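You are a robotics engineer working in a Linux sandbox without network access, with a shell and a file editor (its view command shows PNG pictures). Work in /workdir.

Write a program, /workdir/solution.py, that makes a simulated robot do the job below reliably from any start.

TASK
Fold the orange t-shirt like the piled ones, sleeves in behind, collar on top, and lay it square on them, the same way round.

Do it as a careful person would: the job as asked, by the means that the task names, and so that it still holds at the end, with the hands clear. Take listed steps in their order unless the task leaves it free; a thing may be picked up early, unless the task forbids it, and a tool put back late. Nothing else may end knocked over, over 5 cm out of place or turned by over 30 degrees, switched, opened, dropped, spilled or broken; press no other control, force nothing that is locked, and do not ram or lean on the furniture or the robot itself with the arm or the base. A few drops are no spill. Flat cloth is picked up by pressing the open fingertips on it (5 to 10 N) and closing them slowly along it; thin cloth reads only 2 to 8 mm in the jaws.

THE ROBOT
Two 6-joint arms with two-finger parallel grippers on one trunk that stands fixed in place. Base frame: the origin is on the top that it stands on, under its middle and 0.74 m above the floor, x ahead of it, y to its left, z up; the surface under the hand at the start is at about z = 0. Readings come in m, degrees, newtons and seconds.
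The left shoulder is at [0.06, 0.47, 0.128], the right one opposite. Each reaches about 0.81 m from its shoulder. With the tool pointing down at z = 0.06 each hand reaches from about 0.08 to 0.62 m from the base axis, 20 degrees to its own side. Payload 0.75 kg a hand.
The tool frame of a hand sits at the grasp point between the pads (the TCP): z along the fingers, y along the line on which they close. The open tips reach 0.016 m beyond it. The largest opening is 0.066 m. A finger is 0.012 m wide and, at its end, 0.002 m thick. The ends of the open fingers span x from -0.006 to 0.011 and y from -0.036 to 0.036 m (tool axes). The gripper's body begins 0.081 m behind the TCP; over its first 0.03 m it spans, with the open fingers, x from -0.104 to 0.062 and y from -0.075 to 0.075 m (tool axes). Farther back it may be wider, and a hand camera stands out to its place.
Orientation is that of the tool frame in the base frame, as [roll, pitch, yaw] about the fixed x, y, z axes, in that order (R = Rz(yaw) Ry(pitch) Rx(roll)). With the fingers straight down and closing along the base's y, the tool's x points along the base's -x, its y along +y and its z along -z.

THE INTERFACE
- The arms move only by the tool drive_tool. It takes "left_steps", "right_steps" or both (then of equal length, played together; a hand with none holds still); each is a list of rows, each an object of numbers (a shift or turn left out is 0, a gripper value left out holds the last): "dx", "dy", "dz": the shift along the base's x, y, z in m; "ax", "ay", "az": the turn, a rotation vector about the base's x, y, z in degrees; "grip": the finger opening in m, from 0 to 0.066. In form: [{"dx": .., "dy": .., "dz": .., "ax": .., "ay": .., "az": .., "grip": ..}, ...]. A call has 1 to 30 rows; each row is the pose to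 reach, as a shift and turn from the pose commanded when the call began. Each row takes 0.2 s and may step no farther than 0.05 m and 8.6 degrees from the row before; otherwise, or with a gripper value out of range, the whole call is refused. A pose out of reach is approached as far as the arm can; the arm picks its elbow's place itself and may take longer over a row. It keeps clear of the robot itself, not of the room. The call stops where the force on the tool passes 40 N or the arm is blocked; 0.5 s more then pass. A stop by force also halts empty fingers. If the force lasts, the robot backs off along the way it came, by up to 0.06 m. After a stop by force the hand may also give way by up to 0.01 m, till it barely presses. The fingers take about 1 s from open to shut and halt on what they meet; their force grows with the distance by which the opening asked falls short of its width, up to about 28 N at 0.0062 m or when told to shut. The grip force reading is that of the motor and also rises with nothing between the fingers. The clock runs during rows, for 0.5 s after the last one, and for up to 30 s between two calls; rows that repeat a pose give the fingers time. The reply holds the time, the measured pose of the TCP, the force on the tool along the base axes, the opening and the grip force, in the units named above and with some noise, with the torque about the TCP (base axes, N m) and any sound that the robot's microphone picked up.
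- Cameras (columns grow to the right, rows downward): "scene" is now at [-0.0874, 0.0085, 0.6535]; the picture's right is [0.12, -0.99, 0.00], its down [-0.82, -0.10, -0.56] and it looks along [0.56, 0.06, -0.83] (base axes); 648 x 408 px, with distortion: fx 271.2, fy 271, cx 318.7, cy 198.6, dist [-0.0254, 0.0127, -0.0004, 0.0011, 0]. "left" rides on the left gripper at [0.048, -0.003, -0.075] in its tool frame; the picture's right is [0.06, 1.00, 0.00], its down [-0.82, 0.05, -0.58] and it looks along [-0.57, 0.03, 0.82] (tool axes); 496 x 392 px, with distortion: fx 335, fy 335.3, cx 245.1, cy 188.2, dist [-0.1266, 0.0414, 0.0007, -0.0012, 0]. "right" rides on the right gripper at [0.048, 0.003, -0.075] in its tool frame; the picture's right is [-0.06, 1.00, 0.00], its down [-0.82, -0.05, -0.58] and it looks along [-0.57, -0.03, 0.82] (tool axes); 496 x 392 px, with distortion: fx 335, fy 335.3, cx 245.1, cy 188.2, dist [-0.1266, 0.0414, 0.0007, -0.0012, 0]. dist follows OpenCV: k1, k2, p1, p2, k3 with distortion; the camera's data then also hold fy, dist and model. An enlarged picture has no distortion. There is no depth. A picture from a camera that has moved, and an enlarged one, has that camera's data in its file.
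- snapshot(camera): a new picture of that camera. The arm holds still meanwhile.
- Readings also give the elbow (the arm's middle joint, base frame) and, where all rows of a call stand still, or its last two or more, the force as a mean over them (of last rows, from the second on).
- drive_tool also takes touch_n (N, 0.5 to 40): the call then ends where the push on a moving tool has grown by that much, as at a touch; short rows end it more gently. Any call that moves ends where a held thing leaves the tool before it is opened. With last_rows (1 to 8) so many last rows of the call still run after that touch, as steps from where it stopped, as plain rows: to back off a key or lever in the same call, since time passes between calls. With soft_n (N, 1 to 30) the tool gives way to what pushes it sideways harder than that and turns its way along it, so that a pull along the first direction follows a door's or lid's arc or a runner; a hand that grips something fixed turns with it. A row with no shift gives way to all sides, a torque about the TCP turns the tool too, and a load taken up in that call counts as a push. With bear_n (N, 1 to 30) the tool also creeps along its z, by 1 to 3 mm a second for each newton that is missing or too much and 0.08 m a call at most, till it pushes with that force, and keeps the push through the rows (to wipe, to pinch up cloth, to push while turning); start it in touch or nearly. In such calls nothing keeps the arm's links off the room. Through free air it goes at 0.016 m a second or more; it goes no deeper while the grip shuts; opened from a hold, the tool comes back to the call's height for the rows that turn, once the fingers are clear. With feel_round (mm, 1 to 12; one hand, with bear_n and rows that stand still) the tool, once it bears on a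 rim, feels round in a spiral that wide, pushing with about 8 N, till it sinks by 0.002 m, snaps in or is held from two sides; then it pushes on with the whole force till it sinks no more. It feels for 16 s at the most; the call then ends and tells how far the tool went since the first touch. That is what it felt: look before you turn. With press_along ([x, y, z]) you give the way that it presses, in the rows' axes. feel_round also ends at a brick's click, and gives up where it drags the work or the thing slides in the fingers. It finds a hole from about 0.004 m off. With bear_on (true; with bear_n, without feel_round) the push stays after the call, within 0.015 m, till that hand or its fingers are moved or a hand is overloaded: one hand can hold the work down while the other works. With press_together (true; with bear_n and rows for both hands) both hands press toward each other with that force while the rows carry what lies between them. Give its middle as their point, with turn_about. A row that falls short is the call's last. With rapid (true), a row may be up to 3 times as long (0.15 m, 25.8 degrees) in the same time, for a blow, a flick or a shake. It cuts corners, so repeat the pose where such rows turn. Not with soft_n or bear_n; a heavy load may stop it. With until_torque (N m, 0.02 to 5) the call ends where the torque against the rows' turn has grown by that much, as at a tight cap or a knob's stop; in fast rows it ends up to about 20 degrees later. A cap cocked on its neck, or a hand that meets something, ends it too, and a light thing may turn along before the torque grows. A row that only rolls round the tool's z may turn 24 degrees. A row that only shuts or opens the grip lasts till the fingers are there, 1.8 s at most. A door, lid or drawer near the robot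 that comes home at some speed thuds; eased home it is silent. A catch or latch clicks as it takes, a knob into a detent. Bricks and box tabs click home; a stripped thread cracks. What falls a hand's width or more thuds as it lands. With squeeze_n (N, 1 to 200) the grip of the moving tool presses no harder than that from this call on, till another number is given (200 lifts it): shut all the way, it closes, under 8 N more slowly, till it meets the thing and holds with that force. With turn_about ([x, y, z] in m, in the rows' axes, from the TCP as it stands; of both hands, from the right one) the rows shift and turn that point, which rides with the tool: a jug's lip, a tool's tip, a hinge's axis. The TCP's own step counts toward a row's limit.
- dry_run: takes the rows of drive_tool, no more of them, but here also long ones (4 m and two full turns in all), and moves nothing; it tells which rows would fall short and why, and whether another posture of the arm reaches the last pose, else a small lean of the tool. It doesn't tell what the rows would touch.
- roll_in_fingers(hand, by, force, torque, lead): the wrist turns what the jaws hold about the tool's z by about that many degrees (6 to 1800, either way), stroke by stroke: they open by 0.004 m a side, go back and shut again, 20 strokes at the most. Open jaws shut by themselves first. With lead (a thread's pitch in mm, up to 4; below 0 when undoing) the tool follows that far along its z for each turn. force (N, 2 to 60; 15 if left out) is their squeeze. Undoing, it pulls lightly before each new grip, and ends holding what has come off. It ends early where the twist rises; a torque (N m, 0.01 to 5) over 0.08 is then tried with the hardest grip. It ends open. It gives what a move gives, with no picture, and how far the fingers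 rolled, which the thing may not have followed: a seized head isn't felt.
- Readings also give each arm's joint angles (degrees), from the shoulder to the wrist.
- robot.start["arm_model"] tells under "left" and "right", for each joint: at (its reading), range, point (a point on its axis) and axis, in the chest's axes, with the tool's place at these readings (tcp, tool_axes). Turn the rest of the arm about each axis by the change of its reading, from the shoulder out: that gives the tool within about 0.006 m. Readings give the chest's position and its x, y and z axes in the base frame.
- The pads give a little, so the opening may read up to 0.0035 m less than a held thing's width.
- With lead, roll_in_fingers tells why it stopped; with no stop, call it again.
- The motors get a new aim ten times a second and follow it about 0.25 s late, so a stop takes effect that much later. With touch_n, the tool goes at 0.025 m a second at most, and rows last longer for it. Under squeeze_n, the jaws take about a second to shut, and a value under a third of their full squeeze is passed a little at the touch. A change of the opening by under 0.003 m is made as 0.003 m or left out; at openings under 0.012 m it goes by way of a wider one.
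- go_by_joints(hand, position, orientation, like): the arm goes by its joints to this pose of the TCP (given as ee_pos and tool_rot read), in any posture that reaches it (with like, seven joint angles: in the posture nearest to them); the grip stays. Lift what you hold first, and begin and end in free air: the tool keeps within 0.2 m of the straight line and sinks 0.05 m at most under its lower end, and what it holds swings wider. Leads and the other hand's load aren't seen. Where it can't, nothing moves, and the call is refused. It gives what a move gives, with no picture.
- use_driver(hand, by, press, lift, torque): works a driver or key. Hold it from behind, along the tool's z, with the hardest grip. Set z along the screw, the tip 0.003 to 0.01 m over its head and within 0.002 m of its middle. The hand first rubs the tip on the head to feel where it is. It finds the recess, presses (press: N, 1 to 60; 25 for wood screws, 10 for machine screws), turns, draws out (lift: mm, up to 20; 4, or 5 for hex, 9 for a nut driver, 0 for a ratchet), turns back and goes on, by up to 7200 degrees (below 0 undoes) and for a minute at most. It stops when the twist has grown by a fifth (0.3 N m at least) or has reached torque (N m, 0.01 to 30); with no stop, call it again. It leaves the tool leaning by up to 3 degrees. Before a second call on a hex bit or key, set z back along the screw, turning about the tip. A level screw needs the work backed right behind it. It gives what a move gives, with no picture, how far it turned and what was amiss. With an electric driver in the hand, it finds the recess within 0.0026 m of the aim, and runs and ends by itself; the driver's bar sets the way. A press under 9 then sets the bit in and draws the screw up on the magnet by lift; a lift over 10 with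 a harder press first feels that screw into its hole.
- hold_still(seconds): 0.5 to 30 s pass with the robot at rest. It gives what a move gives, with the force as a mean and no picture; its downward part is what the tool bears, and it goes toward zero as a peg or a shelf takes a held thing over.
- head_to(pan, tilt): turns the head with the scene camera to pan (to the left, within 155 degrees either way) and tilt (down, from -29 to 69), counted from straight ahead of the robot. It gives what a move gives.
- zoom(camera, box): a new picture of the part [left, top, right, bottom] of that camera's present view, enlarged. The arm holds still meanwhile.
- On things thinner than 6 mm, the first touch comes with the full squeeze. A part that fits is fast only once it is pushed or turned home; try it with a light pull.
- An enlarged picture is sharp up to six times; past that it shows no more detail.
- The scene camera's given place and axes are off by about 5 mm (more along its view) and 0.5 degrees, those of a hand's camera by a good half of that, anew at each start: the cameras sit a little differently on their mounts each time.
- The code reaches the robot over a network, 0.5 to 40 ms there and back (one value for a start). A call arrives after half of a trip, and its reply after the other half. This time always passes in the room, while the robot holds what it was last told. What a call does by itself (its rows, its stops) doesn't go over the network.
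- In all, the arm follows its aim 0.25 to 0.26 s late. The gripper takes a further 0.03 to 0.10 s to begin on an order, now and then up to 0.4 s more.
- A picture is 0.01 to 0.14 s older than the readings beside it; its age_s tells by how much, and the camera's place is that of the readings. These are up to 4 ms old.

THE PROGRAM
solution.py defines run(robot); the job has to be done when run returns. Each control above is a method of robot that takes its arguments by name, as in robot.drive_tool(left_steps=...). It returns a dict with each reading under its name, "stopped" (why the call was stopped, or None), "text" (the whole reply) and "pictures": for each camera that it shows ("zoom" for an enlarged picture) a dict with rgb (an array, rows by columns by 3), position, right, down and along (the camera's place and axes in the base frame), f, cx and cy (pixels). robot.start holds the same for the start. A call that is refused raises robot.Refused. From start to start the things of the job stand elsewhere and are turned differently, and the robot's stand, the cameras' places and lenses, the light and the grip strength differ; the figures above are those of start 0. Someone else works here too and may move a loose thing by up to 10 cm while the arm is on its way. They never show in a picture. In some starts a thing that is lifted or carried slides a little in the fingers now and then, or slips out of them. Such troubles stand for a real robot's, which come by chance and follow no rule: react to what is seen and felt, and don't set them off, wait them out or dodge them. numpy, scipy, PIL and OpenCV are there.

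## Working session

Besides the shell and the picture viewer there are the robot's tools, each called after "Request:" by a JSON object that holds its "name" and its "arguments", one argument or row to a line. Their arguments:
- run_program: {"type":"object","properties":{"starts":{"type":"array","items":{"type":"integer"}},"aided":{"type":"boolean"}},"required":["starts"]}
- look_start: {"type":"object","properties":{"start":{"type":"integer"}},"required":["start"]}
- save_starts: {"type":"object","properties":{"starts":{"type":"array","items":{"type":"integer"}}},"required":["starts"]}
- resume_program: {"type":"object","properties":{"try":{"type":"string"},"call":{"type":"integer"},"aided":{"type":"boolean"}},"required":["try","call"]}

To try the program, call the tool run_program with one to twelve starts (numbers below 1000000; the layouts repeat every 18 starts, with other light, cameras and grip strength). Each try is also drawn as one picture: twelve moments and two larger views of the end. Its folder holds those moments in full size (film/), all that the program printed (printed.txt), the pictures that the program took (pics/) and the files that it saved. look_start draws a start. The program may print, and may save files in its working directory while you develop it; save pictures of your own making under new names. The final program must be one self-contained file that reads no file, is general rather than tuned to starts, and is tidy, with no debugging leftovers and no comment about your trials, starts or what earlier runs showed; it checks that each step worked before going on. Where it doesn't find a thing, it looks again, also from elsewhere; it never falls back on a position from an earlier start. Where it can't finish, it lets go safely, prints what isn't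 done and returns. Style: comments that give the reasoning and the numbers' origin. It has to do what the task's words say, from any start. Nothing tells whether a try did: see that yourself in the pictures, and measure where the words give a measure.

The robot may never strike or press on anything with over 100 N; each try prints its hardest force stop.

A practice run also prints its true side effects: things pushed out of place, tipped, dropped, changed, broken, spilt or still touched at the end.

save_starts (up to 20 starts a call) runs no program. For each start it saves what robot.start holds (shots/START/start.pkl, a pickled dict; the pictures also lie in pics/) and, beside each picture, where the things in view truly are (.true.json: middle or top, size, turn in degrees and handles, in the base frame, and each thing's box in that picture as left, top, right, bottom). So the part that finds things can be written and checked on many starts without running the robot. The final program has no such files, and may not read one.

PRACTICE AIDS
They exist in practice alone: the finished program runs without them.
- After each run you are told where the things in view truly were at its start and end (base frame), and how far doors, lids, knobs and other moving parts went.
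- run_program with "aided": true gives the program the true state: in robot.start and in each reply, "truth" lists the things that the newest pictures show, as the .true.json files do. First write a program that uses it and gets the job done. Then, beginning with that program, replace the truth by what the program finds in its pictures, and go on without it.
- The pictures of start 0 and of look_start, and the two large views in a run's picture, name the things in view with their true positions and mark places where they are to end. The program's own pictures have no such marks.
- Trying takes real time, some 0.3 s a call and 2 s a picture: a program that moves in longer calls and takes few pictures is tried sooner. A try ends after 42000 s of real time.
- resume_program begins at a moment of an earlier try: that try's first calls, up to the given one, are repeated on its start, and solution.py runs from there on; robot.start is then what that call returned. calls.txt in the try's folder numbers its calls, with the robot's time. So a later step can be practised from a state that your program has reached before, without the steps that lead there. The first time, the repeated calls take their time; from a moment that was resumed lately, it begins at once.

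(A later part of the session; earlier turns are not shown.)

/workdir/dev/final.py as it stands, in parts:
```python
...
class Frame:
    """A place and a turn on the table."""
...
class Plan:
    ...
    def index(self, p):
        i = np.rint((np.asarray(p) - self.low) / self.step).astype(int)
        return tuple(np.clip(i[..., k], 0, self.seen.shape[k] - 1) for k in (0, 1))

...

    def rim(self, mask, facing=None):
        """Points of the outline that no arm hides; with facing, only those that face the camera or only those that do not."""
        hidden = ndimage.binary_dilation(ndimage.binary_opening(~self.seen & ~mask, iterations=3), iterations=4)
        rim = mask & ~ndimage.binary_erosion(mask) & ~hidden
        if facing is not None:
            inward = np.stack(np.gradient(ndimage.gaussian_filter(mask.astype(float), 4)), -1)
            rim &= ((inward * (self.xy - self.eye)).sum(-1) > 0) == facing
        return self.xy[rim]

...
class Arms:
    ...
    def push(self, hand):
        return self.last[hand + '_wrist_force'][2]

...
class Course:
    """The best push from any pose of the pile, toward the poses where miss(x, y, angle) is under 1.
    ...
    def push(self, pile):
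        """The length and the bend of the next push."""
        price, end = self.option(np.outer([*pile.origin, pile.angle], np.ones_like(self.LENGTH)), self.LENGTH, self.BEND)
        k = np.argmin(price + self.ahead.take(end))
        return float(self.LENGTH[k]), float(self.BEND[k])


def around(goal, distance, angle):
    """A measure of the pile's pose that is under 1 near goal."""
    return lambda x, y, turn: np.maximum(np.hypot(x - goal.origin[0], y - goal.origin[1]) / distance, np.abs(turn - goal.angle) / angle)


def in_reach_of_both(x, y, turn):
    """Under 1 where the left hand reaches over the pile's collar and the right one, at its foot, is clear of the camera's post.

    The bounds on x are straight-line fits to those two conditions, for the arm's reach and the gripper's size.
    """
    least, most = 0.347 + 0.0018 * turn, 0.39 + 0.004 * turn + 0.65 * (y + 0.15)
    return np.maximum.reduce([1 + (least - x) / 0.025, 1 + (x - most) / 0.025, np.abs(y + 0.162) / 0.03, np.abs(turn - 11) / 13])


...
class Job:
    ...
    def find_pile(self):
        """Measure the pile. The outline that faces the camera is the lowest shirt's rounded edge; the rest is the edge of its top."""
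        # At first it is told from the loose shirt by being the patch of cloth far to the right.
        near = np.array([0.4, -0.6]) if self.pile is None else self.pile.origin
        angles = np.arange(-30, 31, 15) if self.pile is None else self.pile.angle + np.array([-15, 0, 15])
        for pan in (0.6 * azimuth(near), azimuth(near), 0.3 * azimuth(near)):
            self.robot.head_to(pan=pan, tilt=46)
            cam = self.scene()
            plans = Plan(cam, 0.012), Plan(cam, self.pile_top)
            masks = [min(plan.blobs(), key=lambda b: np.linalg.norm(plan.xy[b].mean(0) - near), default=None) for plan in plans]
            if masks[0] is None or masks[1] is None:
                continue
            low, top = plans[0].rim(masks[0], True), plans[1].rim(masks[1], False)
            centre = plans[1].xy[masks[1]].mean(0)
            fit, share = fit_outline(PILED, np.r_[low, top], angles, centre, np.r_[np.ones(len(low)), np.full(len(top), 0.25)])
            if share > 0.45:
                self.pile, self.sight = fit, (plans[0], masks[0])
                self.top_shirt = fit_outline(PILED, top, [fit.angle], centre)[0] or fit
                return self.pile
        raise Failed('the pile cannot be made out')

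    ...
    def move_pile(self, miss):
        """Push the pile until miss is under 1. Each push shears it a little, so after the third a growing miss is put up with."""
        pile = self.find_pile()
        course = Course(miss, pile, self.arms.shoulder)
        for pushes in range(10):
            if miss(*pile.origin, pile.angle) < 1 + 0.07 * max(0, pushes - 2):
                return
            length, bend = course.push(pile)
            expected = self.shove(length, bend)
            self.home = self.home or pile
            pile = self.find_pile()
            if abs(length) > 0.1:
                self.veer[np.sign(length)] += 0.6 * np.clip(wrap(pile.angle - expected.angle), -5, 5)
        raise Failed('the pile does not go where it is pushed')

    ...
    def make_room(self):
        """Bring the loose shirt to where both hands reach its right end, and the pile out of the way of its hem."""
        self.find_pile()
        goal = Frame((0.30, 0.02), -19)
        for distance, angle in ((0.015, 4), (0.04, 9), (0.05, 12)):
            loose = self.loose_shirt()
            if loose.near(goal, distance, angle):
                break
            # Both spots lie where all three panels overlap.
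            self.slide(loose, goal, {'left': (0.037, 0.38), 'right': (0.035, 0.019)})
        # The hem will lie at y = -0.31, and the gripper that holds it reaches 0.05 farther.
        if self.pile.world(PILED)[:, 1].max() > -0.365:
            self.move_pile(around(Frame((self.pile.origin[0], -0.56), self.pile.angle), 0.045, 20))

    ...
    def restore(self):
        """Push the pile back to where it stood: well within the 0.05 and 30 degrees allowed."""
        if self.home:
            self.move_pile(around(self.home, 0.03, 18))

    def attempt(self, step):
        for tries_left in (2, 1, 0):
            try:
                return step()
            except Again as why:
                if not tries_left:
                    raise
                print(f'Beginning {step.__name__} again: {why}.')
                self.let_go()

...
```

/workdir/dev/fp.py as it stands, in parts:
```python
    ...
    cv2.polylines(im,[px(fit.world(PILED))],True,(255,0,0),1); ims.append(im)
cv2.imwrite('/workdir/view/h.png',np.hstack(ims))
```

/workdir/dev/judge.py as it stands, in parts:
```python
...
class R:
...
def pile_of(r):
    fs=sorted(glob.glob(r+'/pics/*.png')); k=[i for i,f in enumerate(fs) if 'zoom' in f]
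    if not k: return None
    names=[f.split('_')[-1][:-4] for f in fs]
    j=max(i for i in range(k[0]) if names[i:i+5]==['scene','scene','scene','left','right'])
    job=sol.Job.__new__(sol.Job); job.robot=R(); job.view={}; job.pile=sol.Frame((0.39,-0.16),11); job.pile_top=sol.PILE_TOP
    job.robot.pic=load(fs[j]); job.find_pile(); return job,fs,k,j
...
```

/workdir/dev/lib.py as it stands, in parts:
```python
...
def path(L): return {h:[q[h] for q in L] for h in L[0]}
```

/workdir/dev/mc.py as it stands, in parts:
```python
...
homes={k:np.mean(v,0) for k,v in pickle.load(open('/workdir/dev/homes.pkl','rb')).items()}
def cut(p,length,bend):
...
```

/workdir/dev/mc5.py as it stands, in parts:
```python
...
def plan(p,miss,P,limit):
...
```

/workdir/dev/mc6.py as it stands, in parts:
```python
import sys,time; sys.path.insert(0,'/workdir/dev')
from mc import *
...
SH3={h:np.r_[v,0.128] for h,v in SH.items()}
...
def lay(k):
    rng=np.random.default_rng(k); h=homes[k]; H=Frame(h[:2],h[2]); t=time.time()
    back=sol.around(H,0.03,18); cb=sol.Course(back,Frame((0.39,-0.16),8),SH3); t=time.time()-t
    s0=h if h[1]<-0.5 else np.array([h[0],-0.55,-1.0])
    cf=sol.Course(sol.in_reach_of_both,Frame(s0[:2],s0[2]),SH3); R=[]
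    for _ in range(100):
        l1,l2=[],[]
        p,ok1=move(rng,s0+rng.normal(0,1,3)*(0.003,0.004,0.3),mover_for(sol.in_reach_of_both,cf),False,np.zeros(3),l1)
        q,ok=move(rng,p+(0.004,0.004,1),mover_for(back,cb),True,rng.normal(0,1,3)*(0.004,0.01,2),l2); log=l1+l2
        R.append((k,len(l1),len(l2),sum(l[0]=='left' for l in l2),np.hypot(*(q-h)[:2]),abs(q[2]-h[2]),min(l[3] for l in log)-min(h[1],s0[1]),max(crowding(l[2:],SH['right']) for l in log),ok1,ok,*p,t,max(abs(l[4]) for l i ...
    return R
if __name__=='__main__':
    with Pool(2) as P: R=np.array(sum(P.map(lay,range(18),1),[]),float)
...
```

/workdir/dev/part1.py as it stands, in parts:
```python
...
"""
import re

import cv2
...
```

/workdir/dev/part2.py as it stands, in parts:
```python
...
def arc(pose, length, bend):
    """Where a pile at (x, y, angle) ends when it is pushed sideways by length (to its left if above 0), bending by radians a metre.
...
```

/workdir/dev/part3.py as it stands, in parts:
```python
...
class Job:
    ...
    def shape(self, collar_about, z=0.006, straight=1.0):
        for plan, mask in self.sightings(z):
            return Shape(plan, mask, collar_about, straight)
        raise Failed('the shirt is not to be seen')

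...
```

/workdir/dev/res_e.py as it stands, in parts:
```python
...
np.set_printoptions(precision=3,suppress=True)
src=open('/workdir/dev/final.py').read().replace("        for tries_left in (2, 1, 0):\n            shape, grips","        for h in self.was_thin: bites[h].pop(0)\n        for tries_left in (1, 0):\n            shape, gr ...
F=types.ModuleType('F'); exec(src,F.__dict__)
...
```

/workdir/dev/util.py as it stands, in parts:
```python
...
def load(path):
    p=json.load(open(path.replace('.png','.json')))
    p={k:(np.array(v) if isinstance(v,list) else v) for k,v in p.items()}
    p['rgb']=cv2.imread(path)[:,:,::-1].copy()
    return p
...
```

```bash
cd /workdir; cat > dev/ed.py <<'E'
P={n:open(f'/workdir/dev/part{n}.py').read() for n in (1,2,3)}
def sub(old,new):
    hit=[n for n in P if old in P[n]]; assert len(hit)==1 and P[hit[0]].count(old)==1,(old,hit); P[hit[0]]=P[hit[0]].replace(old,new)
def between(a,b):
    for n in P:
        if a in P[n]: i=P[n].index(a); return P[n][i:P[n].index(b,i)]
def save():
    for n in P: open(f'/workdir/dev/part{n}.py','w').write(P[n])
    s=''.join(P[n] for n in (1,2,3)); open('/workdir/dev/final.py','w').write(s); print('long lines:',[l for l in s.split('\n') if len(l)>140])
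E
python - <<'E'
import sys; sys.path.insert(0,'/workdir/dev')
from ed import *
sub(between('def around','def in_reach'),'''def around(goal, dx, dy, angle):
    """A measure of the pile's pose that is under 1 within those distances and that angle of goal."""
    return lambda x, y, turn: np.maximum(np.hypot((x - goal.origin[0]) / dx, (y - goal.origin[1]) / dy), np.abs(turn - goal.angle) / angle)


''')
sub("self.pile.angle), 0.045, 20))","self.pile.angle), 0.045, 0.04, 20))")
sub(between('        """Push the pile back to where','    def attempt'),'''        """Push the pile back: well within the 0.05 and 30 degrees allowed, and closer in y, which the camera tells less surely."""
        if self.home:
            self.move_pile(around(self.home, 0.032, 0.023, 19))

''')
sub("1 + 0.07 * max(0, pushes - 2)","1 + 0.06 * max(0, pushes - 2)")
sub('''    def rim(self''','''    def trimmed(self, mask):
        """A compact patch without its offshoots, such as reddish wood that shows behind it. A square's corner lies 0.71 from its core."""
        depth = ndimage.distance_transform_edt(mask)
        return mask & (ndimage.distance_transform_edt(depth < 0.5 * depth.max()) < 0.85 * depth.max())

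    def rim(self''')
sub('''                continue
            low, top =''','''                continue
            masks = [plan.trimmed(mask) for plan, mask in zip(plans, masks)]
            low, top =''')
save()
E
sed -i 's/sol.around(H,0.03,18)/sol.around(H,0.032,0.023,19)/; s/1+0.07\*/1+0.06*/' dev/mc6.py
cat > dev/fp2.py <<'E'
import sys,glob,re; sys.path.insert(0,'/workdir/dev')
from util import *
import final as new, final_033 as old
from judge import R
from multiprocessing import Pool
def one(r):
    fs=sorted(glob.glob(r+'/pics/*.png')); names=[f.split('_')[-1][:-4] for f in fs]; z=names.index('zoom')
    j=max(i for i in range(z) if names[i:i+5]==['scene','scene','scene','left','right']); out=[]
    for i,pile,top in ((3,None,0.039),(j,(0.39,-0.16,8),0.039),(z-3,(0.39,-0.16,8),0.039),(z+2,(0.39,-0.16,8),0.06),(len(fs)-1,(0.39,-0.6,-8),0.06)):
        v=[]
        for sol in (old,new):
            job=sol.Job.__new__(sol.Job); job.robot=R(); job.view={}; job.pile=pile and sol.Frame(pile[:2],pile[2]); job.pile_top=top; job.robot.pic=load(fs[i])
            try: p=job.find_pile(); v.append(np.r_[p.origin*1000,p.angle,job.top_shirt.origin*1000,job.top_shirt.angle])
            except sol.Failed: v.append(np.full(6,np.nan))
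        out.append(str(np.round(v[1]-v[0]).tolist()).replace('.0','').replace(' ','') if np.isfinite(v[0][0]) else 'NEW'+str(np.round(v[1])))
    return r[-3:]+' '+' '.join(out)
if __name__=='__main__':
    with Pool(2) as P: print('\n'.join(P.map(one,sorted(glob.glob('/workdir/runs/033_*')))))
E
time OMP_NUM_THREADS=1 timeout 170 python dev/mc6.py; time OMP_NUM_THREADS=1 timeout 170 python dev/fp2.py
```

```text
long lines: []
fetch 2.19 max 6 | back 2.77 >4 0.068 max 10 left 0.27 | miss 0.019 p99 0.041 max 0.293 >.045 0.0044 ang 23 | beyond -0.115 crowd p99 0.025 max 0.048 | fail 0.0000 0.0011 | t 4.7 | turn max 33
0:2.2+2.7/47 1:3.2+3.3/48 2:2.0+2.4/43 3:2.2+2.5/37 4:2.1+2.1/44 5:2.1+3.0/45 6:2.1+2.3/37 7:2.1+2.8/42 8:2.0+2.8/37 9:2.1+2.8/40 10:2.1+2.5/49 11:2.2+2.5/45 12:2.2+2.8/266 13:2.3+2.9/41 14:2.2+3.0/37 15:2.1+2.9/293 16:2.2+3.0/43 17:2.2+3.5/48
fetched [ 0.4   -0.159 12.004] [0.015 0.01  3.993]
before  [ 0.399 -0.163 10.172] [0.02  0.01  4.303]
149 [0,0,0,0,0,0] [0,0,0,0,0,0] [0,0,0,0,0,0] [0,0,0,0,0,0] NEW[ 355. -556.  -22.  347. -559.  -21.]
150 [0,0,0,0,0,0] [0,0,0,0,0,0] [-0,-0,-0,-12,-1,0] [0,0,0,0,0,0] [0,0,0,0,0,0]
151 [0,0,0,0,0,0] [0,0,0,0,0,0] [-0,0,0,0,0,0] [0,0,0,0,0,0] [0,0,0,0,0,0]
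152 [0,0,0,0,0,0] [0,0,0,0,0,0] [-0,0,0,-4,1,1] [0,0,0,0,0,0] [0,0,0,0,0,0]
153 [0,0,0,0,0,0] [0,0,0,0,0,0] [-0,0,0,0,0,0] [0,0,0,0,0,0] [0,0,0,0,0,0]
154 [0,0,0,0,0,0] [0,0,0,0,0,0] [0,0,0,0,0,0] [0,0,0,0,0,0] [0,0,0,0,0,0]
156 [0,0,0,0,0,0] [0,0,0,0,0,0] [0,0,0,0,0,0] [0,0,0,0,0,0] [0,0,0,0,0,0]
157 [0,0,0,0,0,0] [0,0,0,0,0,0] [0,0,0,0,0,0] [0,0,0,0,0,0] [0,0,0,0,0,0]
158 [0,0,0,0,0,0] [0,0,0,0,0,0] [-0,0,0,-0,-0,-0] [0,0,0,0,0,0] [0,0,0,0,0,0]
159 [0,0,0,0,0,0] [0,0,0,0,0,0] [0,0,0,0,0,0] [0,0,0,0,0,0] [0,0,0,0,0,0]
real	1m8.575s
user	1m43.732s
sys	0m29.233s

real	0m27.359s
user	0m41.504s
sys	0m4.135s
```

```bash
cd /workdir; python - <<'E'
import cv2,glob,numpy as np
rows=[]
for n,ks in ((151,(200,206,212)),(157,(196,202,211)),(150,None)):
    fs=sorted(glob.glob(f'/workdir/runs/033_start{n}/pics/*.png')); z=[i for i,f in enumerate(fs) if 'zoom' in f]
    ims=[]
    for i in (z[0]-3,z[0],z[-1]):
        im=cv2.imread(fs[i]); 
        if i==z[0]-3: im=im[0:330,60:480]
        s=430/im.shape[0]; im=cv2.resize(im,None,fx=s,fy=s,interpolation=cv2.INTER_CUBIC)[:430]; o=np.zeros((430,560,3),np.uint8); o[:im.shape[0],:min(560,im.shape[1])]=im[:,:560]
        cv2.putText(o,f'{n} '+fs[i].split('/')[-1],(5,20),0,0.6,(255,0,0),2); ims.append(o)
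    rows.append(np.hstack(ims))
cv2.imwrite('/workdir/view/h.png',np.vstack(rows))
E
```

```text
(no output)
```

View /workdir/view/h.png

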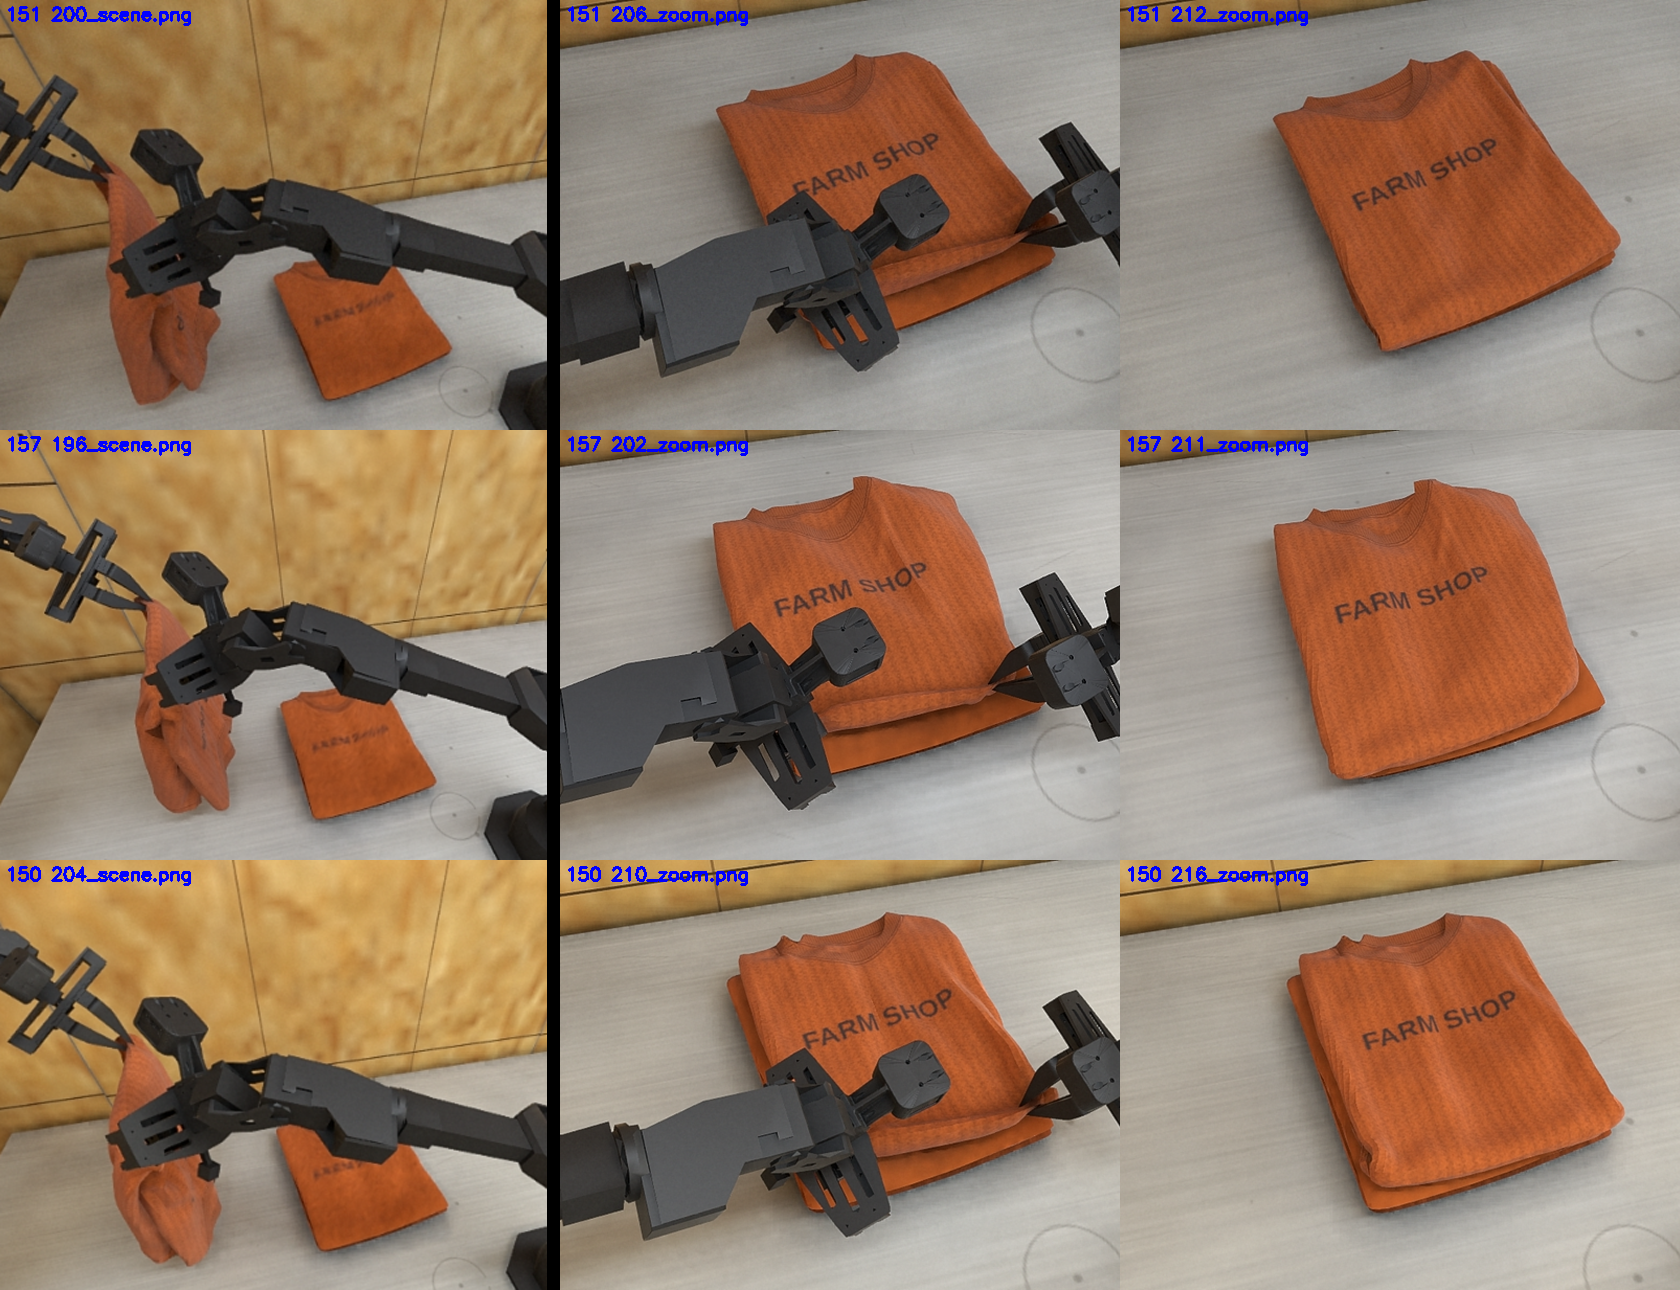

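```bash
cd /workdir; time timeout 280 python dev/t6.py 2>&1 | grep -E '^t |Error|Failed|=====|Warning'; diff dev/final_033.py dev/final.py; /usr/bin/time -v python -c "
import sys; sys.path.insert(0,'dev'); import final as s, numpy as np
c=s.Course(s.in_reach_of_both,s.Frame((0.39,-0.6),0),{'left':np.array([.06,.47,.128]),'right':np.array([.06,-.47,.128])}); print(c.push(s.Frame((0.39,-0.6),0)))" 2>&1 | grep -E 'Maximum res|^\(|Elapsed'
```

```text
=====
t 255.50000000000014
=====
t 280.30000000000007
=====
t 282.9000000000001
158a159,163
>     def trimmed(self, mask):
>         """A compact patch without its offshoots, such as reddish wood that shows behind it. A square's corner lies 0.71 from its core."""
>         depth = ndimage.distance_transform_edt(mask)
>         return mask & (ndimage.distance_transform_edt(depth < 0.5 * depth.max()) < 0.85 * depth.max())
> 
441a447,452
> # Friction under the pile asks for a lever of about its mean radius squared for each unit of bend.
> LEVER = 0.018
> # How far from their shoulders the hands can push. Beyond that the right one would lean out and hang its body on the pile.
> RIGHT_PUSH, LEFT_PUSH = 0.58, 0.68
> 
> 
463,479c474,528
< def plan_push(pile, miss, plate):
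<     """The first of at most two arcs (length, bend) that bring miss(x, y, angle) well under 1."""
<     length, bend = (g.ravel() for g in np.meshgrid(np.r_[-0.3:-0.02:0.015, 0.03:0.301:0.015, 0.0], np.linspace(-2.4, 2.4, 25)))
<     start = (*pile.origin, pile.angle)
<     middle = [v[:, None] for v in arc(start, length, bend)]
<     # Few, short and straight pushes are the surest. Crowding is dear, beyond what the pile has where it stands.
<     price = 0.5 * (length != 0) + np.abs(length) * (0.3 + 0.1 * bend ** 2) + length ** 2
<     crowded = lambda pose: np.maximum.reduce([crowding(arc(pose, f * length, bend), plate) for f in (0.25, 0.5, 0.75, 1)])
<     dear = lambda pose: price + 300 * np.maximum(crowded(pose) - crowding(start, plate), 0)
<     cost = dear(start) + (dear(middle) + 2 * np.maximum(miss(*arc(middle, length, bend)), 0.4)).min(1)
<     k = np.argmin(np.where(length == 0, np.inf, cost))
<     return float(length[k]), float(bend[k])
< 
< 
< def around(goal, distance, angle):
<     """A measure of the pile's pose that is under 1 near goal."""
<     return lambda x, y, turn: np.maximum(np.hypot(x - goal.origin[0], y - goal.origin[1]) / distance, np.abs(turn - goal.angle) / angle)
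---
> def beside(pose, lever, way, gap):
>     """The x and y that lie lever along a pile and gap off the side from which it is pushed that way. The soft arm trails by 0.006."""
>     c, s, off = np.cos(np.radians(pose[2])), np.sin(np.radians(pose[2])), -way * (PILE_SIDE - 0.006 + gap)
>     return pose[0] + lever * c - off * s, pose[1] + lever * s + off * c
> 
> 
> class Course:
>     """The best push from any pose of the pile, toward the poses where miss(x, y, angle) is under 1.
> 
>     Pushes scatter, and only long ones can be steered far. So the cost still to be expected, at about 1 a push, is tabulated over
>     all poses by working back from the goal.
>     """
> 
>     AXES = np.arange(0.31, 0.535, 0.007), np.arange(-0.77, -0.1, 0.0125), np.arange(-36.0, 37.0, 4.0)
>     SCATTER = 0.009, 0.008, 3.0
>     LENGTH, BEND = (g.ravel() for g in np.float32(np.meshgrid(np.r_[-0.3:-0.02:0.015, 0.03:0.301:0.015], np.linspace(-2.4, 2.4, 13))))
> 
>     def __init__(self, miss, pile, shoulder):
>         self.shoulder = shoulder
>         poses = np.float32(np.meshgrid(*self.AXES, indexing='ij'))
>         missed = miss(*poses)
>         # Beyond both its start and its goal, nothing says that the table goes on.
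>         self.rightmost = min(pile.origin[1], poses[1].flat[np.argmin(missed)]) - 0.03
>         prices, ends = zip(*(self.option(poses, length, bend) for length, bend in zip(self.LENGTH, self.BEND)))
>         cost = np.where(missed < 1, missed ** 2, 6)
>         for _ in range(6):
>             self.ahead = ndimage.gaussian_filter(cost, [s / (a[1] - a[0]) for s, a in zip(self.SCATTER, self.AXES)], mode='nearest')
>             cost = np.where(missed < 1, cost, np.min([price + self.ahead.take(end) for price, end in zip(prices, ends)], 0))
> 
>     def option(self, pose, length, bend):
>         """The price of a push, and the cell of the table that it ends in."""
>         x, y, angle = arc(pose, length, bend)
>         # Pushed to the right, a pile also drifts away from the robot by a 25th of the way.
>         end = x + 0.04 * np.maximum(-length, 0), y, angle
>         # Short and straight pushes are the surest. Crowding is dear, beyond what the pile has where it stands.
>         price = 1 + np.abs(length) * (0.6 + 0.2 * bend ** 2) + 2 * length ** 2
>         crowded = [crowding(p, self.shoulder['right']) for p in (pose, arc(pose, length / 2, bend), end)]
>         price = price + 200 * (np.max(crowded, 0) - crowded[0]) + 20 * np.maximum(self.rightmost - y, 0) + np.maximum(abs(angle) - 24, 0)
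>         # The left hand pushes less cleanly than the right one, and not far.
>         stretch = lambda h, p, gap: np.hypot(*(v - w for v, w in zip(beside(p, LEVER * bend - 0.02, -1, gap), self.shoulder[h])))
>         by_left = (length < 0) & (stretch('right', pose, 0.04) > RIGHT_PUSH)
>         price = price + by_left * np.where((stretch('left', end, 0) > LEFT_PUSH) & (length < -0.05), 50, 0.5)
>         cell = [np.rint((v - a[0]) / (a[1] - a[0])).astype(int) for v, a in zip(end, self.AXES)]
>         return np.float32(price), np.int32(np.ravel_multi_index(cell, [len(a) for a in self.AXES], mode='clip'))
> 
>     def push(self, pile):
>         """The length and the bend of the next push."""
>         price, end = self.option(np.outer([*pile.origin, pile.angle], np.ones_like(self.LENGTH)), self.LENGTH, self.BEND)
>         k = np.argmin(price + self.ahead.take(end))
>         return float(self.LENGTH[k]), float(self.BEND[k])
> 
> 
> def around(goal, dx, dy, angle):
>     """A measure of the pile's pose that is under 1 within those distances and that angle of goal."""
>     return lambda x, y, turn: np.maximum(np.hypot((x - goal.origin[0]) / dx, (y - goal.origin[1]) / dy), np.abs(turn - goal.angle) / angle)
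539a589
>             masks = [plan.trimmed(mask) for plan, mask in zip(plans, masks)]
785a836
>         spot = lambda travel, lever, gap: np.array(beside(arc(start, travel, bend), lever, way, gap))
787,792c838,840
<         # The soft arm trails its aim by the 0.006.
<         beside = lambda travel, lever, gap: pile(travel).world((lever, -way * (PILE_SIDE - 0.006 + gap)))
<         # Friction under the pile asks for a lever of about its mean radius squared for each unit of bend. The push is steady as long
<         # as that point lies between the fingertips, which leaves 0.02 to spare where the reach is short.
<         lever = 0.018 * bend - 0.005
<         if stretch('right', beside(0, lever, 0.04)) > 0.56:
---
>         # The push is steady as long as the lever's end lies between the fingertips, which leaves 0.02 to spare where the reach is short.
>         lever = LEVER * bend - 0.005
>         if stretch('right', spot(0, lever, 0.04)) > RIGHT_PUSH - 0.02:
794,795c842
<         # A hand that leans out to reach would hang its body on the pile, so there the left one pushes first, fingertips leading.
<         hand = 'left' if way < 0 and stretch('right', beside(0, lever, 0.04)) > 0.58 else 'right'
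---
>         hand = 'left' if way < 0 and stretch('right', spot(0, lever, 0.04)) > RIGHT_PUSH else 'right'
797c844
<         while hand == 'left' and stretch(hand, beside(travel, lever, 0)) > 0.68 and abs(travel) > 0.04:
---
>         while hand == 'left' and stretch(hand, spot(travel, lever, 0)) > LEFT_PUSH and abs(travel) > 0.04:
802c849
<             return {hand: arms.pose(hand, at(beside(travel, lever, gap), z), leaned(pointing(yaw), 10, yaw), (3, 1))}
---
>             return {hand: arms.pose(hand, at(spot(travel, lever, gap), z), leaned(pointing(yaw), 10, yaw), (3, 1))}
828,829c875,876
<     def move_pile(self, miss, at_worst=1.0):
<         """Push the pile until miss is under 1; after six pushes, under at_worst will do."""
---
>     def move_pile(self, miss):
>         """Push the pile until miss is under 1. Each push shears it a little, so after the third a growing miss is put up with."""
830a878
>         course = Course(miss, pile, self.arms.shoulder)
832c880
<             if miss(*pile.origin, pile.angle) < (1.0 if pushes < 6 else at_worst):
---
>             if miss(*pile.origin, pile.angle) < 1 + 0.06 * max(0, pushes - 2):
834c882
<             length, bend = plan_push(pile, miss, self.arms.shoulder['right'])
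---
>             length, bend = course.push(pile)
856c904
<             self.move_pile(around(Frame((self.pile.origin[0], -0.56), self.pile.angle), 0.045, 20))
---
>             self.move_pile(around(Frame((self.pile.origin[0], -0.56), self.pile.angle), 0.045, 0.04, 20))
1079c1127
<         self.move_pile(in_reach_of_both, 1.5)
---
>         self.move_pile(in_reach_of_both)
1173c1221
<         """Push the pile back to where it stood: well within the 0.05 and 30 degrees allowed."""
---
>         """Push the pile back: well within the 0.05 and 30 degrees allowed, and closer in y, which the camera tells less surely."""
1175c1223
<             self.move_pile(around(self.home, 0.026, 14), 1.6)
---
>             self.move_pile(around(self.home, 0.032, 0.023, 19))
real	0m42.755s
user	0m39.213s
sys	0m3.621s
```

```bash
cd /workdir; python - <<'E'
import sys; sys.path.insert(0,'/workdir/dev')
from ed import *
sub("import re\n","import functools\nimport re\n")
sub("            cost = np.where(missed < 1, cost, np.min([price + self.ahead.take(end) for price, end in zip(prices, ends)], 0))\n",
"            best = functools.reduce(np.minimum, (price + self.ahead.take(end) for price, end in zip(prices, ends)))\n            cost = np.where(missed < 1, cost, best)\n")
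sub("np.int32(np.ravel_multi_index","np.uint16(np.ravel_multi_index")
save()
E
cat > dev/mc7.py <<'E'
import sys,resource; sys.path.insert(0,'/workdir/dev')
from mc6 import *
def nominal(p,miss):
    c=sol.Course(miss,Frame(p[:2],p[2]),SH3); out=''
    for k in range(6):
        if miss(*p)<1: break
        l,b=c.push(Frame(p[:2],p[2])); h,t=cut(p,l,b); p=np.array(arc(p,t,b))+(0.035*max(0,-t),0,0); out+=' %s%+.2f/%+.1f>(%.3f %.2f %+.0f)'%(h[0],t,b,*p)
    return p,out
def one(k):
    h=homes[k]; p=h; s=''
    if h[1]>-0.5: p,s=nominal(h,sol.around(Frame((h[0],-0.56),h[2]),0.045,0.04,20)); s+=' |'
    p,a=nominal(p,sol.in_reach_of_both); p,b=nominal(p,sol.around(Frame(h[:2],h[2]),0.032,0.023,19))
    return '%2d (%.3f %.2f %+.0f)'%(k,*h)+s+a+' ||'+b+' %dMB'%(resource.getrusage(0).ru_maxrss/1024)
if __name__=='__main__':
    print(np.prod([len(a) for a in sol.Course.AXES]))
    with Pool(2) as P: print('\n'.join(P.map(one,range(18))))
E
time OMP_NUM_THREADS=1 timeout 120 python dev/mc7.py
```

```text
long lines: []
33858
 0 (0.389 -0.59 -9) r+0.21/+0.4>(0.414 -0.39 -4) r+0.22/+1.2>(0.400 -0.16 +11) || r-0.19/+1.6>(0.414 -0.36 -7) r-0.24/+0.4>(0.383 -0.59 -12) 176MB
 1 (0.390 -0.64 +18) r-0.03/+2.4>(0.399 -0.67 +14) r+0.22/-2.0>(0.396 -0.45 -12) r+0.28/+1.6>(0.391 -0.16 +14) || r-0.30/+1.6>(0.403 -0.46 -13) r-0.18/-2.0>(0.399 -0.64 +7) 176MB
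 2 (0.444 -0.59 +1) r+0.25/+0.4>(0.426 -0.33 +7) r+0.18/+0.4>(0.398 -0.16 +11) || r-0.14/+0.8>(0.422 -0.29 +5) r-0.30/+0.4>(0.440 -0.59 -2) 176MB
 3 (0.463 -0.65 +8) r+0.27/-0.4>(0.438 -0.39 +2) r+0.22/+0.8>(0.409 -0.16 +12) || r-0.28/+0.8>(0.449 -0.45 -1) r-0.21/-0.4>(0.463 -0.66 +4) 176MB
 4 (0.501 -0.54 -3) r+0.19/+2.0>(0.474 -0.35 +19) r+0.19/-0.4>(0.417 -0.16 +15) || r-0.24/+0.4>(0.475 -0.40 +9) r-0.15/+0.4>(0.500 -0.55 +6) 176MB
 5 (0.381 -0.40 +4) r-0.15/+0.4>(0.393 -0.55 +1) | r+0.24/-0.4>(0.401 -0.31 -5) r+0.15/+1.6>(0.395 -0.16 +9) || r-0.19/+1.6>(0.402 -0.36 -9) r-0.05/+0.0>(0.397 -0.40 -9) 176MB
 6 (0.451 -0.57 +3) r+0.24/+0.4>(0.428 -0.33 +8) r+0.18/+0.4>(0.397 -0.15 +12) || r-0.19/+0.8>(0.430 -0.35 +3) r-0.22/+0.0>(0.451 -0.57 +3) 176MB
 7 (0.448 -0.63 +19) r+0.24/-1.6>(0.415 -0.39 -3) r+0.24/+1.2>(0.393 -0.16 +13) || r-0.25/+1.2>(0.423 -0.41 -4) r-0.22/-1.2>(0.445 -0.63 +11) 176MB
 8 (0.403 -0.59 +7) r+0.28/-0.8>(0.398 -0.31 -6) r+0.15/+2.0>(0.391 -0.16 +12) || r-0.22/+1.6>(0.403 -0.38 -9) r-0.21/-1.2>(0.404 -0.59 +5) 176MB
 9 (0.406 -0.57 +9) r+0.25/-0.8>(0.391 -0.32 -3) r+0.17/+1.2>(0.382 -0.15 +9) || r-0.19/+1.2>(0.396 -0.35 -5) r-0.22/-0.8>(0.406 -0.57 +6) 176MB
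10 (0.443 -0.59 -5) r+0.27/+0.8>(0.438 -0.32 +7) r+0.17/+0.8>(0.407 -0.16 +15) || r-0.19/+1.2>(0.441 -0.35 +1) r-0.24/+0.4>(0.443 -0.59 -4) 176MB
11 (0.463 -0.67 -9) r+0.30/+1.2>(0.458 -0.37 +11) r+0.21/+0.4>(0.409 -0.16 +16) || r-0.22/+0.8>(0.459 -0.38 +6) r-0.28/+0.8>(0.465 -0.67 -7) 176MB
12 (0.370 -0.61 -2) r+0.22/-0.4>(0.388 -0.39 -7) r+0.22/+1.2>(0.386 -0.16 +8) || r-0.22/+1.2>(0.396 -0.39 -7) r-0.22/+0.0>(0.375 -0.61 -7) 176MB
13 (0.373 -0.64 +5) r+0.19/-1.6>(0.387 -0.45 -13) r+0.28/+1.6>(0.386 -0.17 +13) || r-0.25/+1.6>(0.402 -0.42 -10) r-0.22/-0.4>(0.380 -0.64 -5) 176MB
14 (0.366 -0.68 -19) r+0.28/+1.2>(0.412 -0.40 +1) r+0.24/+0.8>(0.386 -0.16 +12) || r-0.27/+1.2>(0.406 -0.43 -7) r-0.25/+0.8>(0.359 -0.68 -19) 176MB
15 (0.393 -0.63 -17) r+0.28/+1.2>(0.428 -0.35 +3) r+0.19/+0.8>(0.404 -0.15 +12) || r-0.22/+0.8>(0.437 -0.38 +1) r-0.27/+1.6>(0.395 -0.64 -23) 176MB
16 (0.379 -0.64 -17) r+0.25/+1.2>(0.415 -0.39 +1) r+0.22/+0.8>(0.393 -0.16 +11) || r-0.25/+1.2>(0.411 -0.42 -7) r-0.22/+0.8>(0.373 -0.64 -17) 176MB
17 (0.355 -0.63 -18) r+0.30/+0.8>(0.415 -0.33 -5) r+0.18/+1.6>(0.404 -0.15 +12) || r-0.21/+1.2>(0.428 -0.36 -3) r-0.12/+2.4>(0.410 -0.48 -19) r-0.17/+0.0>(0.361 -0.64 -19) 176MB
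real	0m44.972s
user	1m13.180s
sys	0m12.786s
```

```bash
cd /workdir; cp dev/final.py solution.py; cp dev/final.py dev/final_034.py; python -m pyflakes solution.py 2>&1 | head; python -c "import solution"
```

```text
python3.13: No module named pyflakes
```

Request:
{"name": "run_program", "arguments": {
  "starts": [160,161,162,163,164,165,166,167,168,169,170,171]
}}

```text
start 160: the program ran to its end; ended at 301 s after 207 calls; force stops 0; side effects: none; picture: runs/034_start160/film.png
truly, at the start (base frame, m): work t-shirt middle [0.365, -0.022, 0.007], its own corners (two of the hem, then the upper outer ends) [[0.563, 0.096, 0.002], [0.255, -0.294, 0.002], [0.252, -0.348, 0.008], [0.635, 0.252, 0.018]], the middle of its top edge [0.331, 0.025, 0.01], 46% lying open
truly, at the end (base frame, m): work t-shirt middle [0.325, -0.633, 0.052], its own corners (two of the hem, then the upper outer ends) [[0.455, -0.643, 0.049], [0.42, -0.8, 0.045], [0.41, -0.717, 0.051], [0.363, -0.615, 0.044]], the middle of its top edge [0.505, -0.665, 0.041], 29% lying open; folded work t-shirt middle [0.361, -0.646, 0.029], turned -103.0 degrees; folded work t-shirt middle [0.375, -0.646, 0.009], turned -103.0 degrees
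Done: fold the shirt and lay it square on the pile.
Done: leave the pile in its place.

start 161: the program ran to its end; ended at 290 s after 204 calls; force stops 0; side effects: none; picture: runs/034_start161/film.png
truly, at the start (base frame, m): work t-shirt middle [0.428, -0.031, 0.007], its own corners (two of the hem, then the upper outer ends) [[0.553, 0.163, 0.002], [0.449, -0.323, 0.002], [0.47, -0.373, 0.008], [0.549, 0.335, 0.018]], the middle of its top edge [0.376, -0.003, 0.01], 45% lying open
truly, at the end (base frame, m): work t-shirt middle [0.329, -0.62, 0.054], its own corners (two of the hem, then the upper outer ends) [[0.486, -0.574, 0.044], [0.418, -0.764, 0.055], [0.386, -0.712, 0.052], [0.377, -0.549, 0.048]], the middle of its top edge [0.51, -0.63, 0.041], 29% lying open; folded work t-shirt middle [0.366, -0.629, 0.029], turned -93.0 degrees; folded work t-shirt middle [0.384, -0.631, 0.009], turned -94.0 degrees
Done: fold the shirt and lay it square on the pile.
Done: leave the pile in its place.

start 162: the program ran to its end; ended at 288 s after 203 calls; force stops 0; side effects: none; picture: runs/034_start162/film.png
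truly, at the start (base frame, m): work t-shirt middle [0.305, 0.002, 0.007], its own corners (two of the hem, then the upper outer ends) [[0.471, 0.162, 0.002], [0.259, -0.288, 0.002], [0.268, -0.342, 0.008], [0.506, 0.33, 0.018]], the middle of its top edge [0.261, 0.04, 0.01], 46% lying open
truly, at the end (base frame, m): work t-shirt middle [0.369, -0.592, 0.054], its own corners (two of the hem, then the upper outer ends) [[0.507, -0.589, 0.045], [0.456, -0.719, 0.041], [0.443, -0.671, 0.065], [0.462, -0.53, 0.053]], the middle of its top edge [0.544, -0.636, 0.041], 29% lying open; folded work t-shirt middle [0.387, -0.595, 0.029], turned -106.0 degrees; folded work t-shirt middle [0.401, -0.593, 0.009], turned -107.0 degrees
Done: fold the shirt and lay it square on the pile.
Done: leave the pile in its place.

start 163: the program ran to its end; ended at 320 s after 225 calls; force stops 0; side effects: none; picture: runs/034_start163/film.png
truly, at the start (base frame, m): work t-shirt middle [0.359, -0.02, 0.007], its own corners (two of the hem, then the upper outer ends) [[0.499, 0.163, 0.002], [0.356, -0.313, 0.002], [0.373, -0.365, 0.008], [0.509, 0.335, 0.018]], the middle of its top edge [0.309, 0.012, 0.01], 45% lying open
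truly, at the end (base frame, m): work t-shirt middle [0.381, -0.627, 0.053], its own corners (two of the hem, then the upper outer ends) [[0.521, -0.528, 0.052], [0.539, -0.704, 0.045], [0.468, -0.672, 0.057], [0.448, -0.534, 0.049]], the middle of its top edge [0.558, -0.611, 0.041], 29% lying open; folded work t-shirt middle [0.391, -0.636, 0.029], turned -83.0 degrees; folded work t-shirt middle [0.406, -0.621, 0.009], turned -83.0 degrees
Done: fold the shirt and lay it square on the pile.
Done: leave the pile in its place.

start 164: the program ran to its end; ended at 300 s after 215 calls; force stops 0; side effects: none; picture: runs/034_start164/film.png
truly, at the start (base frame, m): work t-shirt middle [0.353, 0.044, 0.007], its own corners (two of the hem, then the upper outer ends) [[0.444, 0.255, 0.002], [0.422, -0.241, 0.002], [0.451, -0.287, 0.008], [0.412, 0.424, 0.018]], the middle of its top edge [0.297, 0.062, 0.01], 46% lying open
truly, at the end (base frame, m): work t-shirt middle [0.422, -0.58, 0.053], its own corners (two of the hem, then the upper outer ends) [[0.582, -0.522, 0.043], [0.563, -0.696, 0.045], [0.505, -0.659, 0.057], [0.458, -0.501, 0.048]], the middle of its top edge [0.6, -0.593, 0.041], 29% lying open; folded work t-shirt middle [0.448, -0.589, 0.029], turned -98.0 degrees; folded work t-shirt middle [0.461, -0.593, 0.009], turned -99.0 degrees
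Done: fold the shirt and lay it square on the pile.
Done: leave the pile in its place.

start 165: the program ran to its end; ended at 281 s after 196 calls; force stops 0; side effects: none; picture: runs/034_start165/film.png
truly, at the start (base frame, m): work t-shirt middle [0.417, -0.065, 0.007], its own corners (two of the hem, then the upper outer ends) [[0.574, 0.104, 0.002], [0.386, -0.357, 0.002], [0.398, -0.41, 0.008], [0.599, 0.273, 0.018]], the middle of its top edge [0.37, -0.029, 0.01], 46% lying open
truly, at the end (base frame, m): work t-shirt middle [0.428, -0.65, 0.052], its own corners (two of the hem, then the upper outer ends) [[0.57, -0.615, 0.049], [0.585, -0.76, 0.048], [0.5, -0.723, 0.044], [0.435, -0.592, 0.048]], the middle of its top edge [0.605, -0.62, 0.041], 29% lying open; folded work t-shirt middle [0.439, -0.655, 0.029], turned -86.0 degrees; folded work t-shirt middle [0.457, -0.644, 0.009], turned -87.0 degrees
Done: fold the shirt and lay it square on the pile.
Done: leave the pile in its place.

start 166: the program ran to its end; ended at 299 s after 212 calls; force stops 0; side effects: none; picture: runs/034_start166/film.png
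truly, at the start (base frame, m): work t-shirt middle [0.375, 0.038, 0.007], its own corners (two of the hem, then the upper outer ends) [[0.514, 0.222, 0.002], [0.375, -0.256, 0.002], [0.392, -0.307, 0.008], [0.522, 0.393, 0.018]], the middle of its top edge [0.325, 0.069, 0.01], 45% lying open
truly, at the end (base frame, m): work t-shirt middle [0.461, -0.536, 0.052], its own corners (two of the hem, then the upper outer ends) [[0.619, -0.433, 0.041], [0.594, -0.604, 0.043], [0.507, -0.599, 0.046], [0.544, -0.476, 0.054]], the middle of its top edge [0.638, -0.529, 0.041], 29% lying open; folded work t-shirt middle [0.478, -0.534, 0.029], turned -89.0 degrees; folded work t-shirt middle [0.493, -0.529, 0.009], turned -90.0 degrees
Done: fold the shirt and lay it square on the pile.
Done: leave the pile in its place.

start 167: the program ran to its end; ended at 364 s after 251 calls; force stops 0; side effects: none; picture: runs/034_start167/film.png
truly, at the start (base frame, m): work t-shirt middle [0.447, 0.18, 0.007], its own corners (two of the hem, then the upper outer ends) [[0.569, 0.375, 0.002], [0.472, -0.112, 0.002], [0.494, -0.162, 0.008], [0.562, 0.547, 0.018]], the middle of its top edge [0.395, 0.206, 0.01], 46% lying open; folded work t-shirt middle [0.366, -0.402, 0.029], turned -85.0 degrees
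truly, at the end (base frame, m): work t-shirt middle [0.378, -0.391, 0.054], its own corners (two of the hem, then the upper outer ends) [[0.513, -0.31, 0.057], [0.505, -0.456, 0.045], [0.471, -0.417, 0.053], [0.429, -0.295, 0.048]], the middle of its top edge [0.559, -0.371, 0.041], 28% lying open; folded work t-shirt middle [0.396, -0.393, 0.029], turned -85.0 degrees; folded work t-shirt middle [0.406, -0.389, 0.009], turned -86.0 degrees
Done: fold the shirt and lay it square on the pile.
Done: leave the pile in its place.

start 168: the program ran to its end; ended at 294 s after 211 calls; force stops 0; side effects: none; picture: runs/034_start168/film.png
truly, at the start (base frame, m): work t-shirt middle [0.389, 0.047, 0.007], its own corners (two of the hem, then the upper outer ends) [[0.567, 0.191, 0.002], [0.317, -0.238, 0.002], [0.321, -0.292, 0.008], [0.618, 0.356, 0.018]], the middle of its top edge [0.348, 0.089, 0.01], 46% lying open
truly, at the end (base frame, m): work t-shirt middle [0.427, -0.566, 0.053], its own corners (two of the hem, then the upper outer ends) [[0.545, -0.486, 0.042], [0.561, -0.69, 0.048], [0.516, -0.612, 0.053], [0.474, -0.515, 0.044]], the middle of its top edge [0.605, -0.566, 0.041], 30% lying open; folded work t-shirt middle [0.447, -0.571, 0.029], turned -90.0 degrees; folded work t-shirt middle [0.459, -0.568, 0.009], turned -92.0 degrees
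Done: fold the shirt and lay it square on the pile.
Done: leave the pile in its place.

start 169: the program ran to its end; ended at 284 s after 201 calls; force stops 0; side effects: none; picture: runs/034_start169/film.png
truly, at the start (base frame, m): work t-shirt middle [0.364, -0.008, 0.007], its own corners (two of the hem, then the upper outer ends) [[0.552, 0.125, 0.002], [0.273, -0.287, 0.002], [0.274, -0.341, 0.008], [0.612, 0.286, 0.018]], the middle of its top edge [0.326, 0.037, 0.01], 46% lying open
truly, at the end (base frame, m): work t-shirt middle [0.432, -0.641, 0.051], its own corners (two of the hem, then the upper outer ends) [[0.572, -0.58, 0.047], [0.601, -0.713, 0.045], [0.527, -0.681, 0.048], [0.451, -0.571, 0.048]], the middle of its top edge [0.611, -0.621, 0.041], 29% lying open; folded work t-shirt middle [0.443, -0.635, 0.029], turned -81.0 degrees; folded work t-shirt middle [0.456, -0.623, 0.009], turned -82.0 degrees
Done: fold the shirt and lay it square on the pile.
Done: leave the pile in its place.

start 170: the program ran to its end; ended at 294 s after 210 calls; force stops 0; side effects: none; picture: runs/034_start170/film.png
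truly, at the start (base frame, m): work t-shirt middle [0.433, -0.028, 0.007], its own corners (two of the hem, then the upper outer ends) [[0.519, 0.186, 0.002], [0.509, -0.311, 0.002], [0.54, -0.356, 0.008], [0.482, 0.354, 0.018]], the middle of its top edge [0.377, -0.011, 0.01], 46% lying open
truly, at the end (base frame, m): work t-shirt middle [0.399, -0.6, 0.053], its own corners (two of the hem, then the upper outer ends) [[0.541, -0.544, 0.046], [0.541, -0.664, 0.052], [0.474, -0.655, 0.057], [0.44, -0.578, 0.044]], the middle of its top edge [0.579, -0.606, 0.041], 29% lying open; folded work t-shirt middle [0.41, -0.592, 0.029], turned -88.0 degrees; folded work t-shirt middle [0.425, -0.586, 0.009], turned -89.0 degrees
Done: fold the shirt and lay it square on the pile.
Done: leave the pile in its place.

start 171: the program ran to its end; ended at 292 s after 208 calls; force stops 0; side effects: none; picture: runs/034_start171/film.png
truly, at the start (base frame, m): work t-shirt middle [0.416, 0.057, 0.007], its own corners (two of the hem, then the upper outer ends) [[0.519, 0.263, 0.002], [0.469, -0.231, 0.002], [0.495, -0.279, 0.008], [0.497, 0.433, 0.018]], the middle of its top edge [0.362, 0.079, 0.01], 46% lying open
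truly, at the end (base frame, m): work t-shirt middle [0.385, -0.568, 0.052], its own corners (two of the hem, then the upper outer ends) [[0.534, -0.524, 0.05], [0.523, -0.632, 0.047], [0.47, -0.62, 0.062], [0.457, -0.493, 0.05]], the middle of its top edge [0.567, -0.573, 0.041], 29% lying open; folded work t-shirt middle [0.395, -0.564, 0.029], turned -85.0 degrees; folded work t-shirt middle [0.411, -0.554, 0.009], turned -86.0 degrees
Done: fold the shirt and lay it square on the pile.
Done: leave the pile in its place.
```

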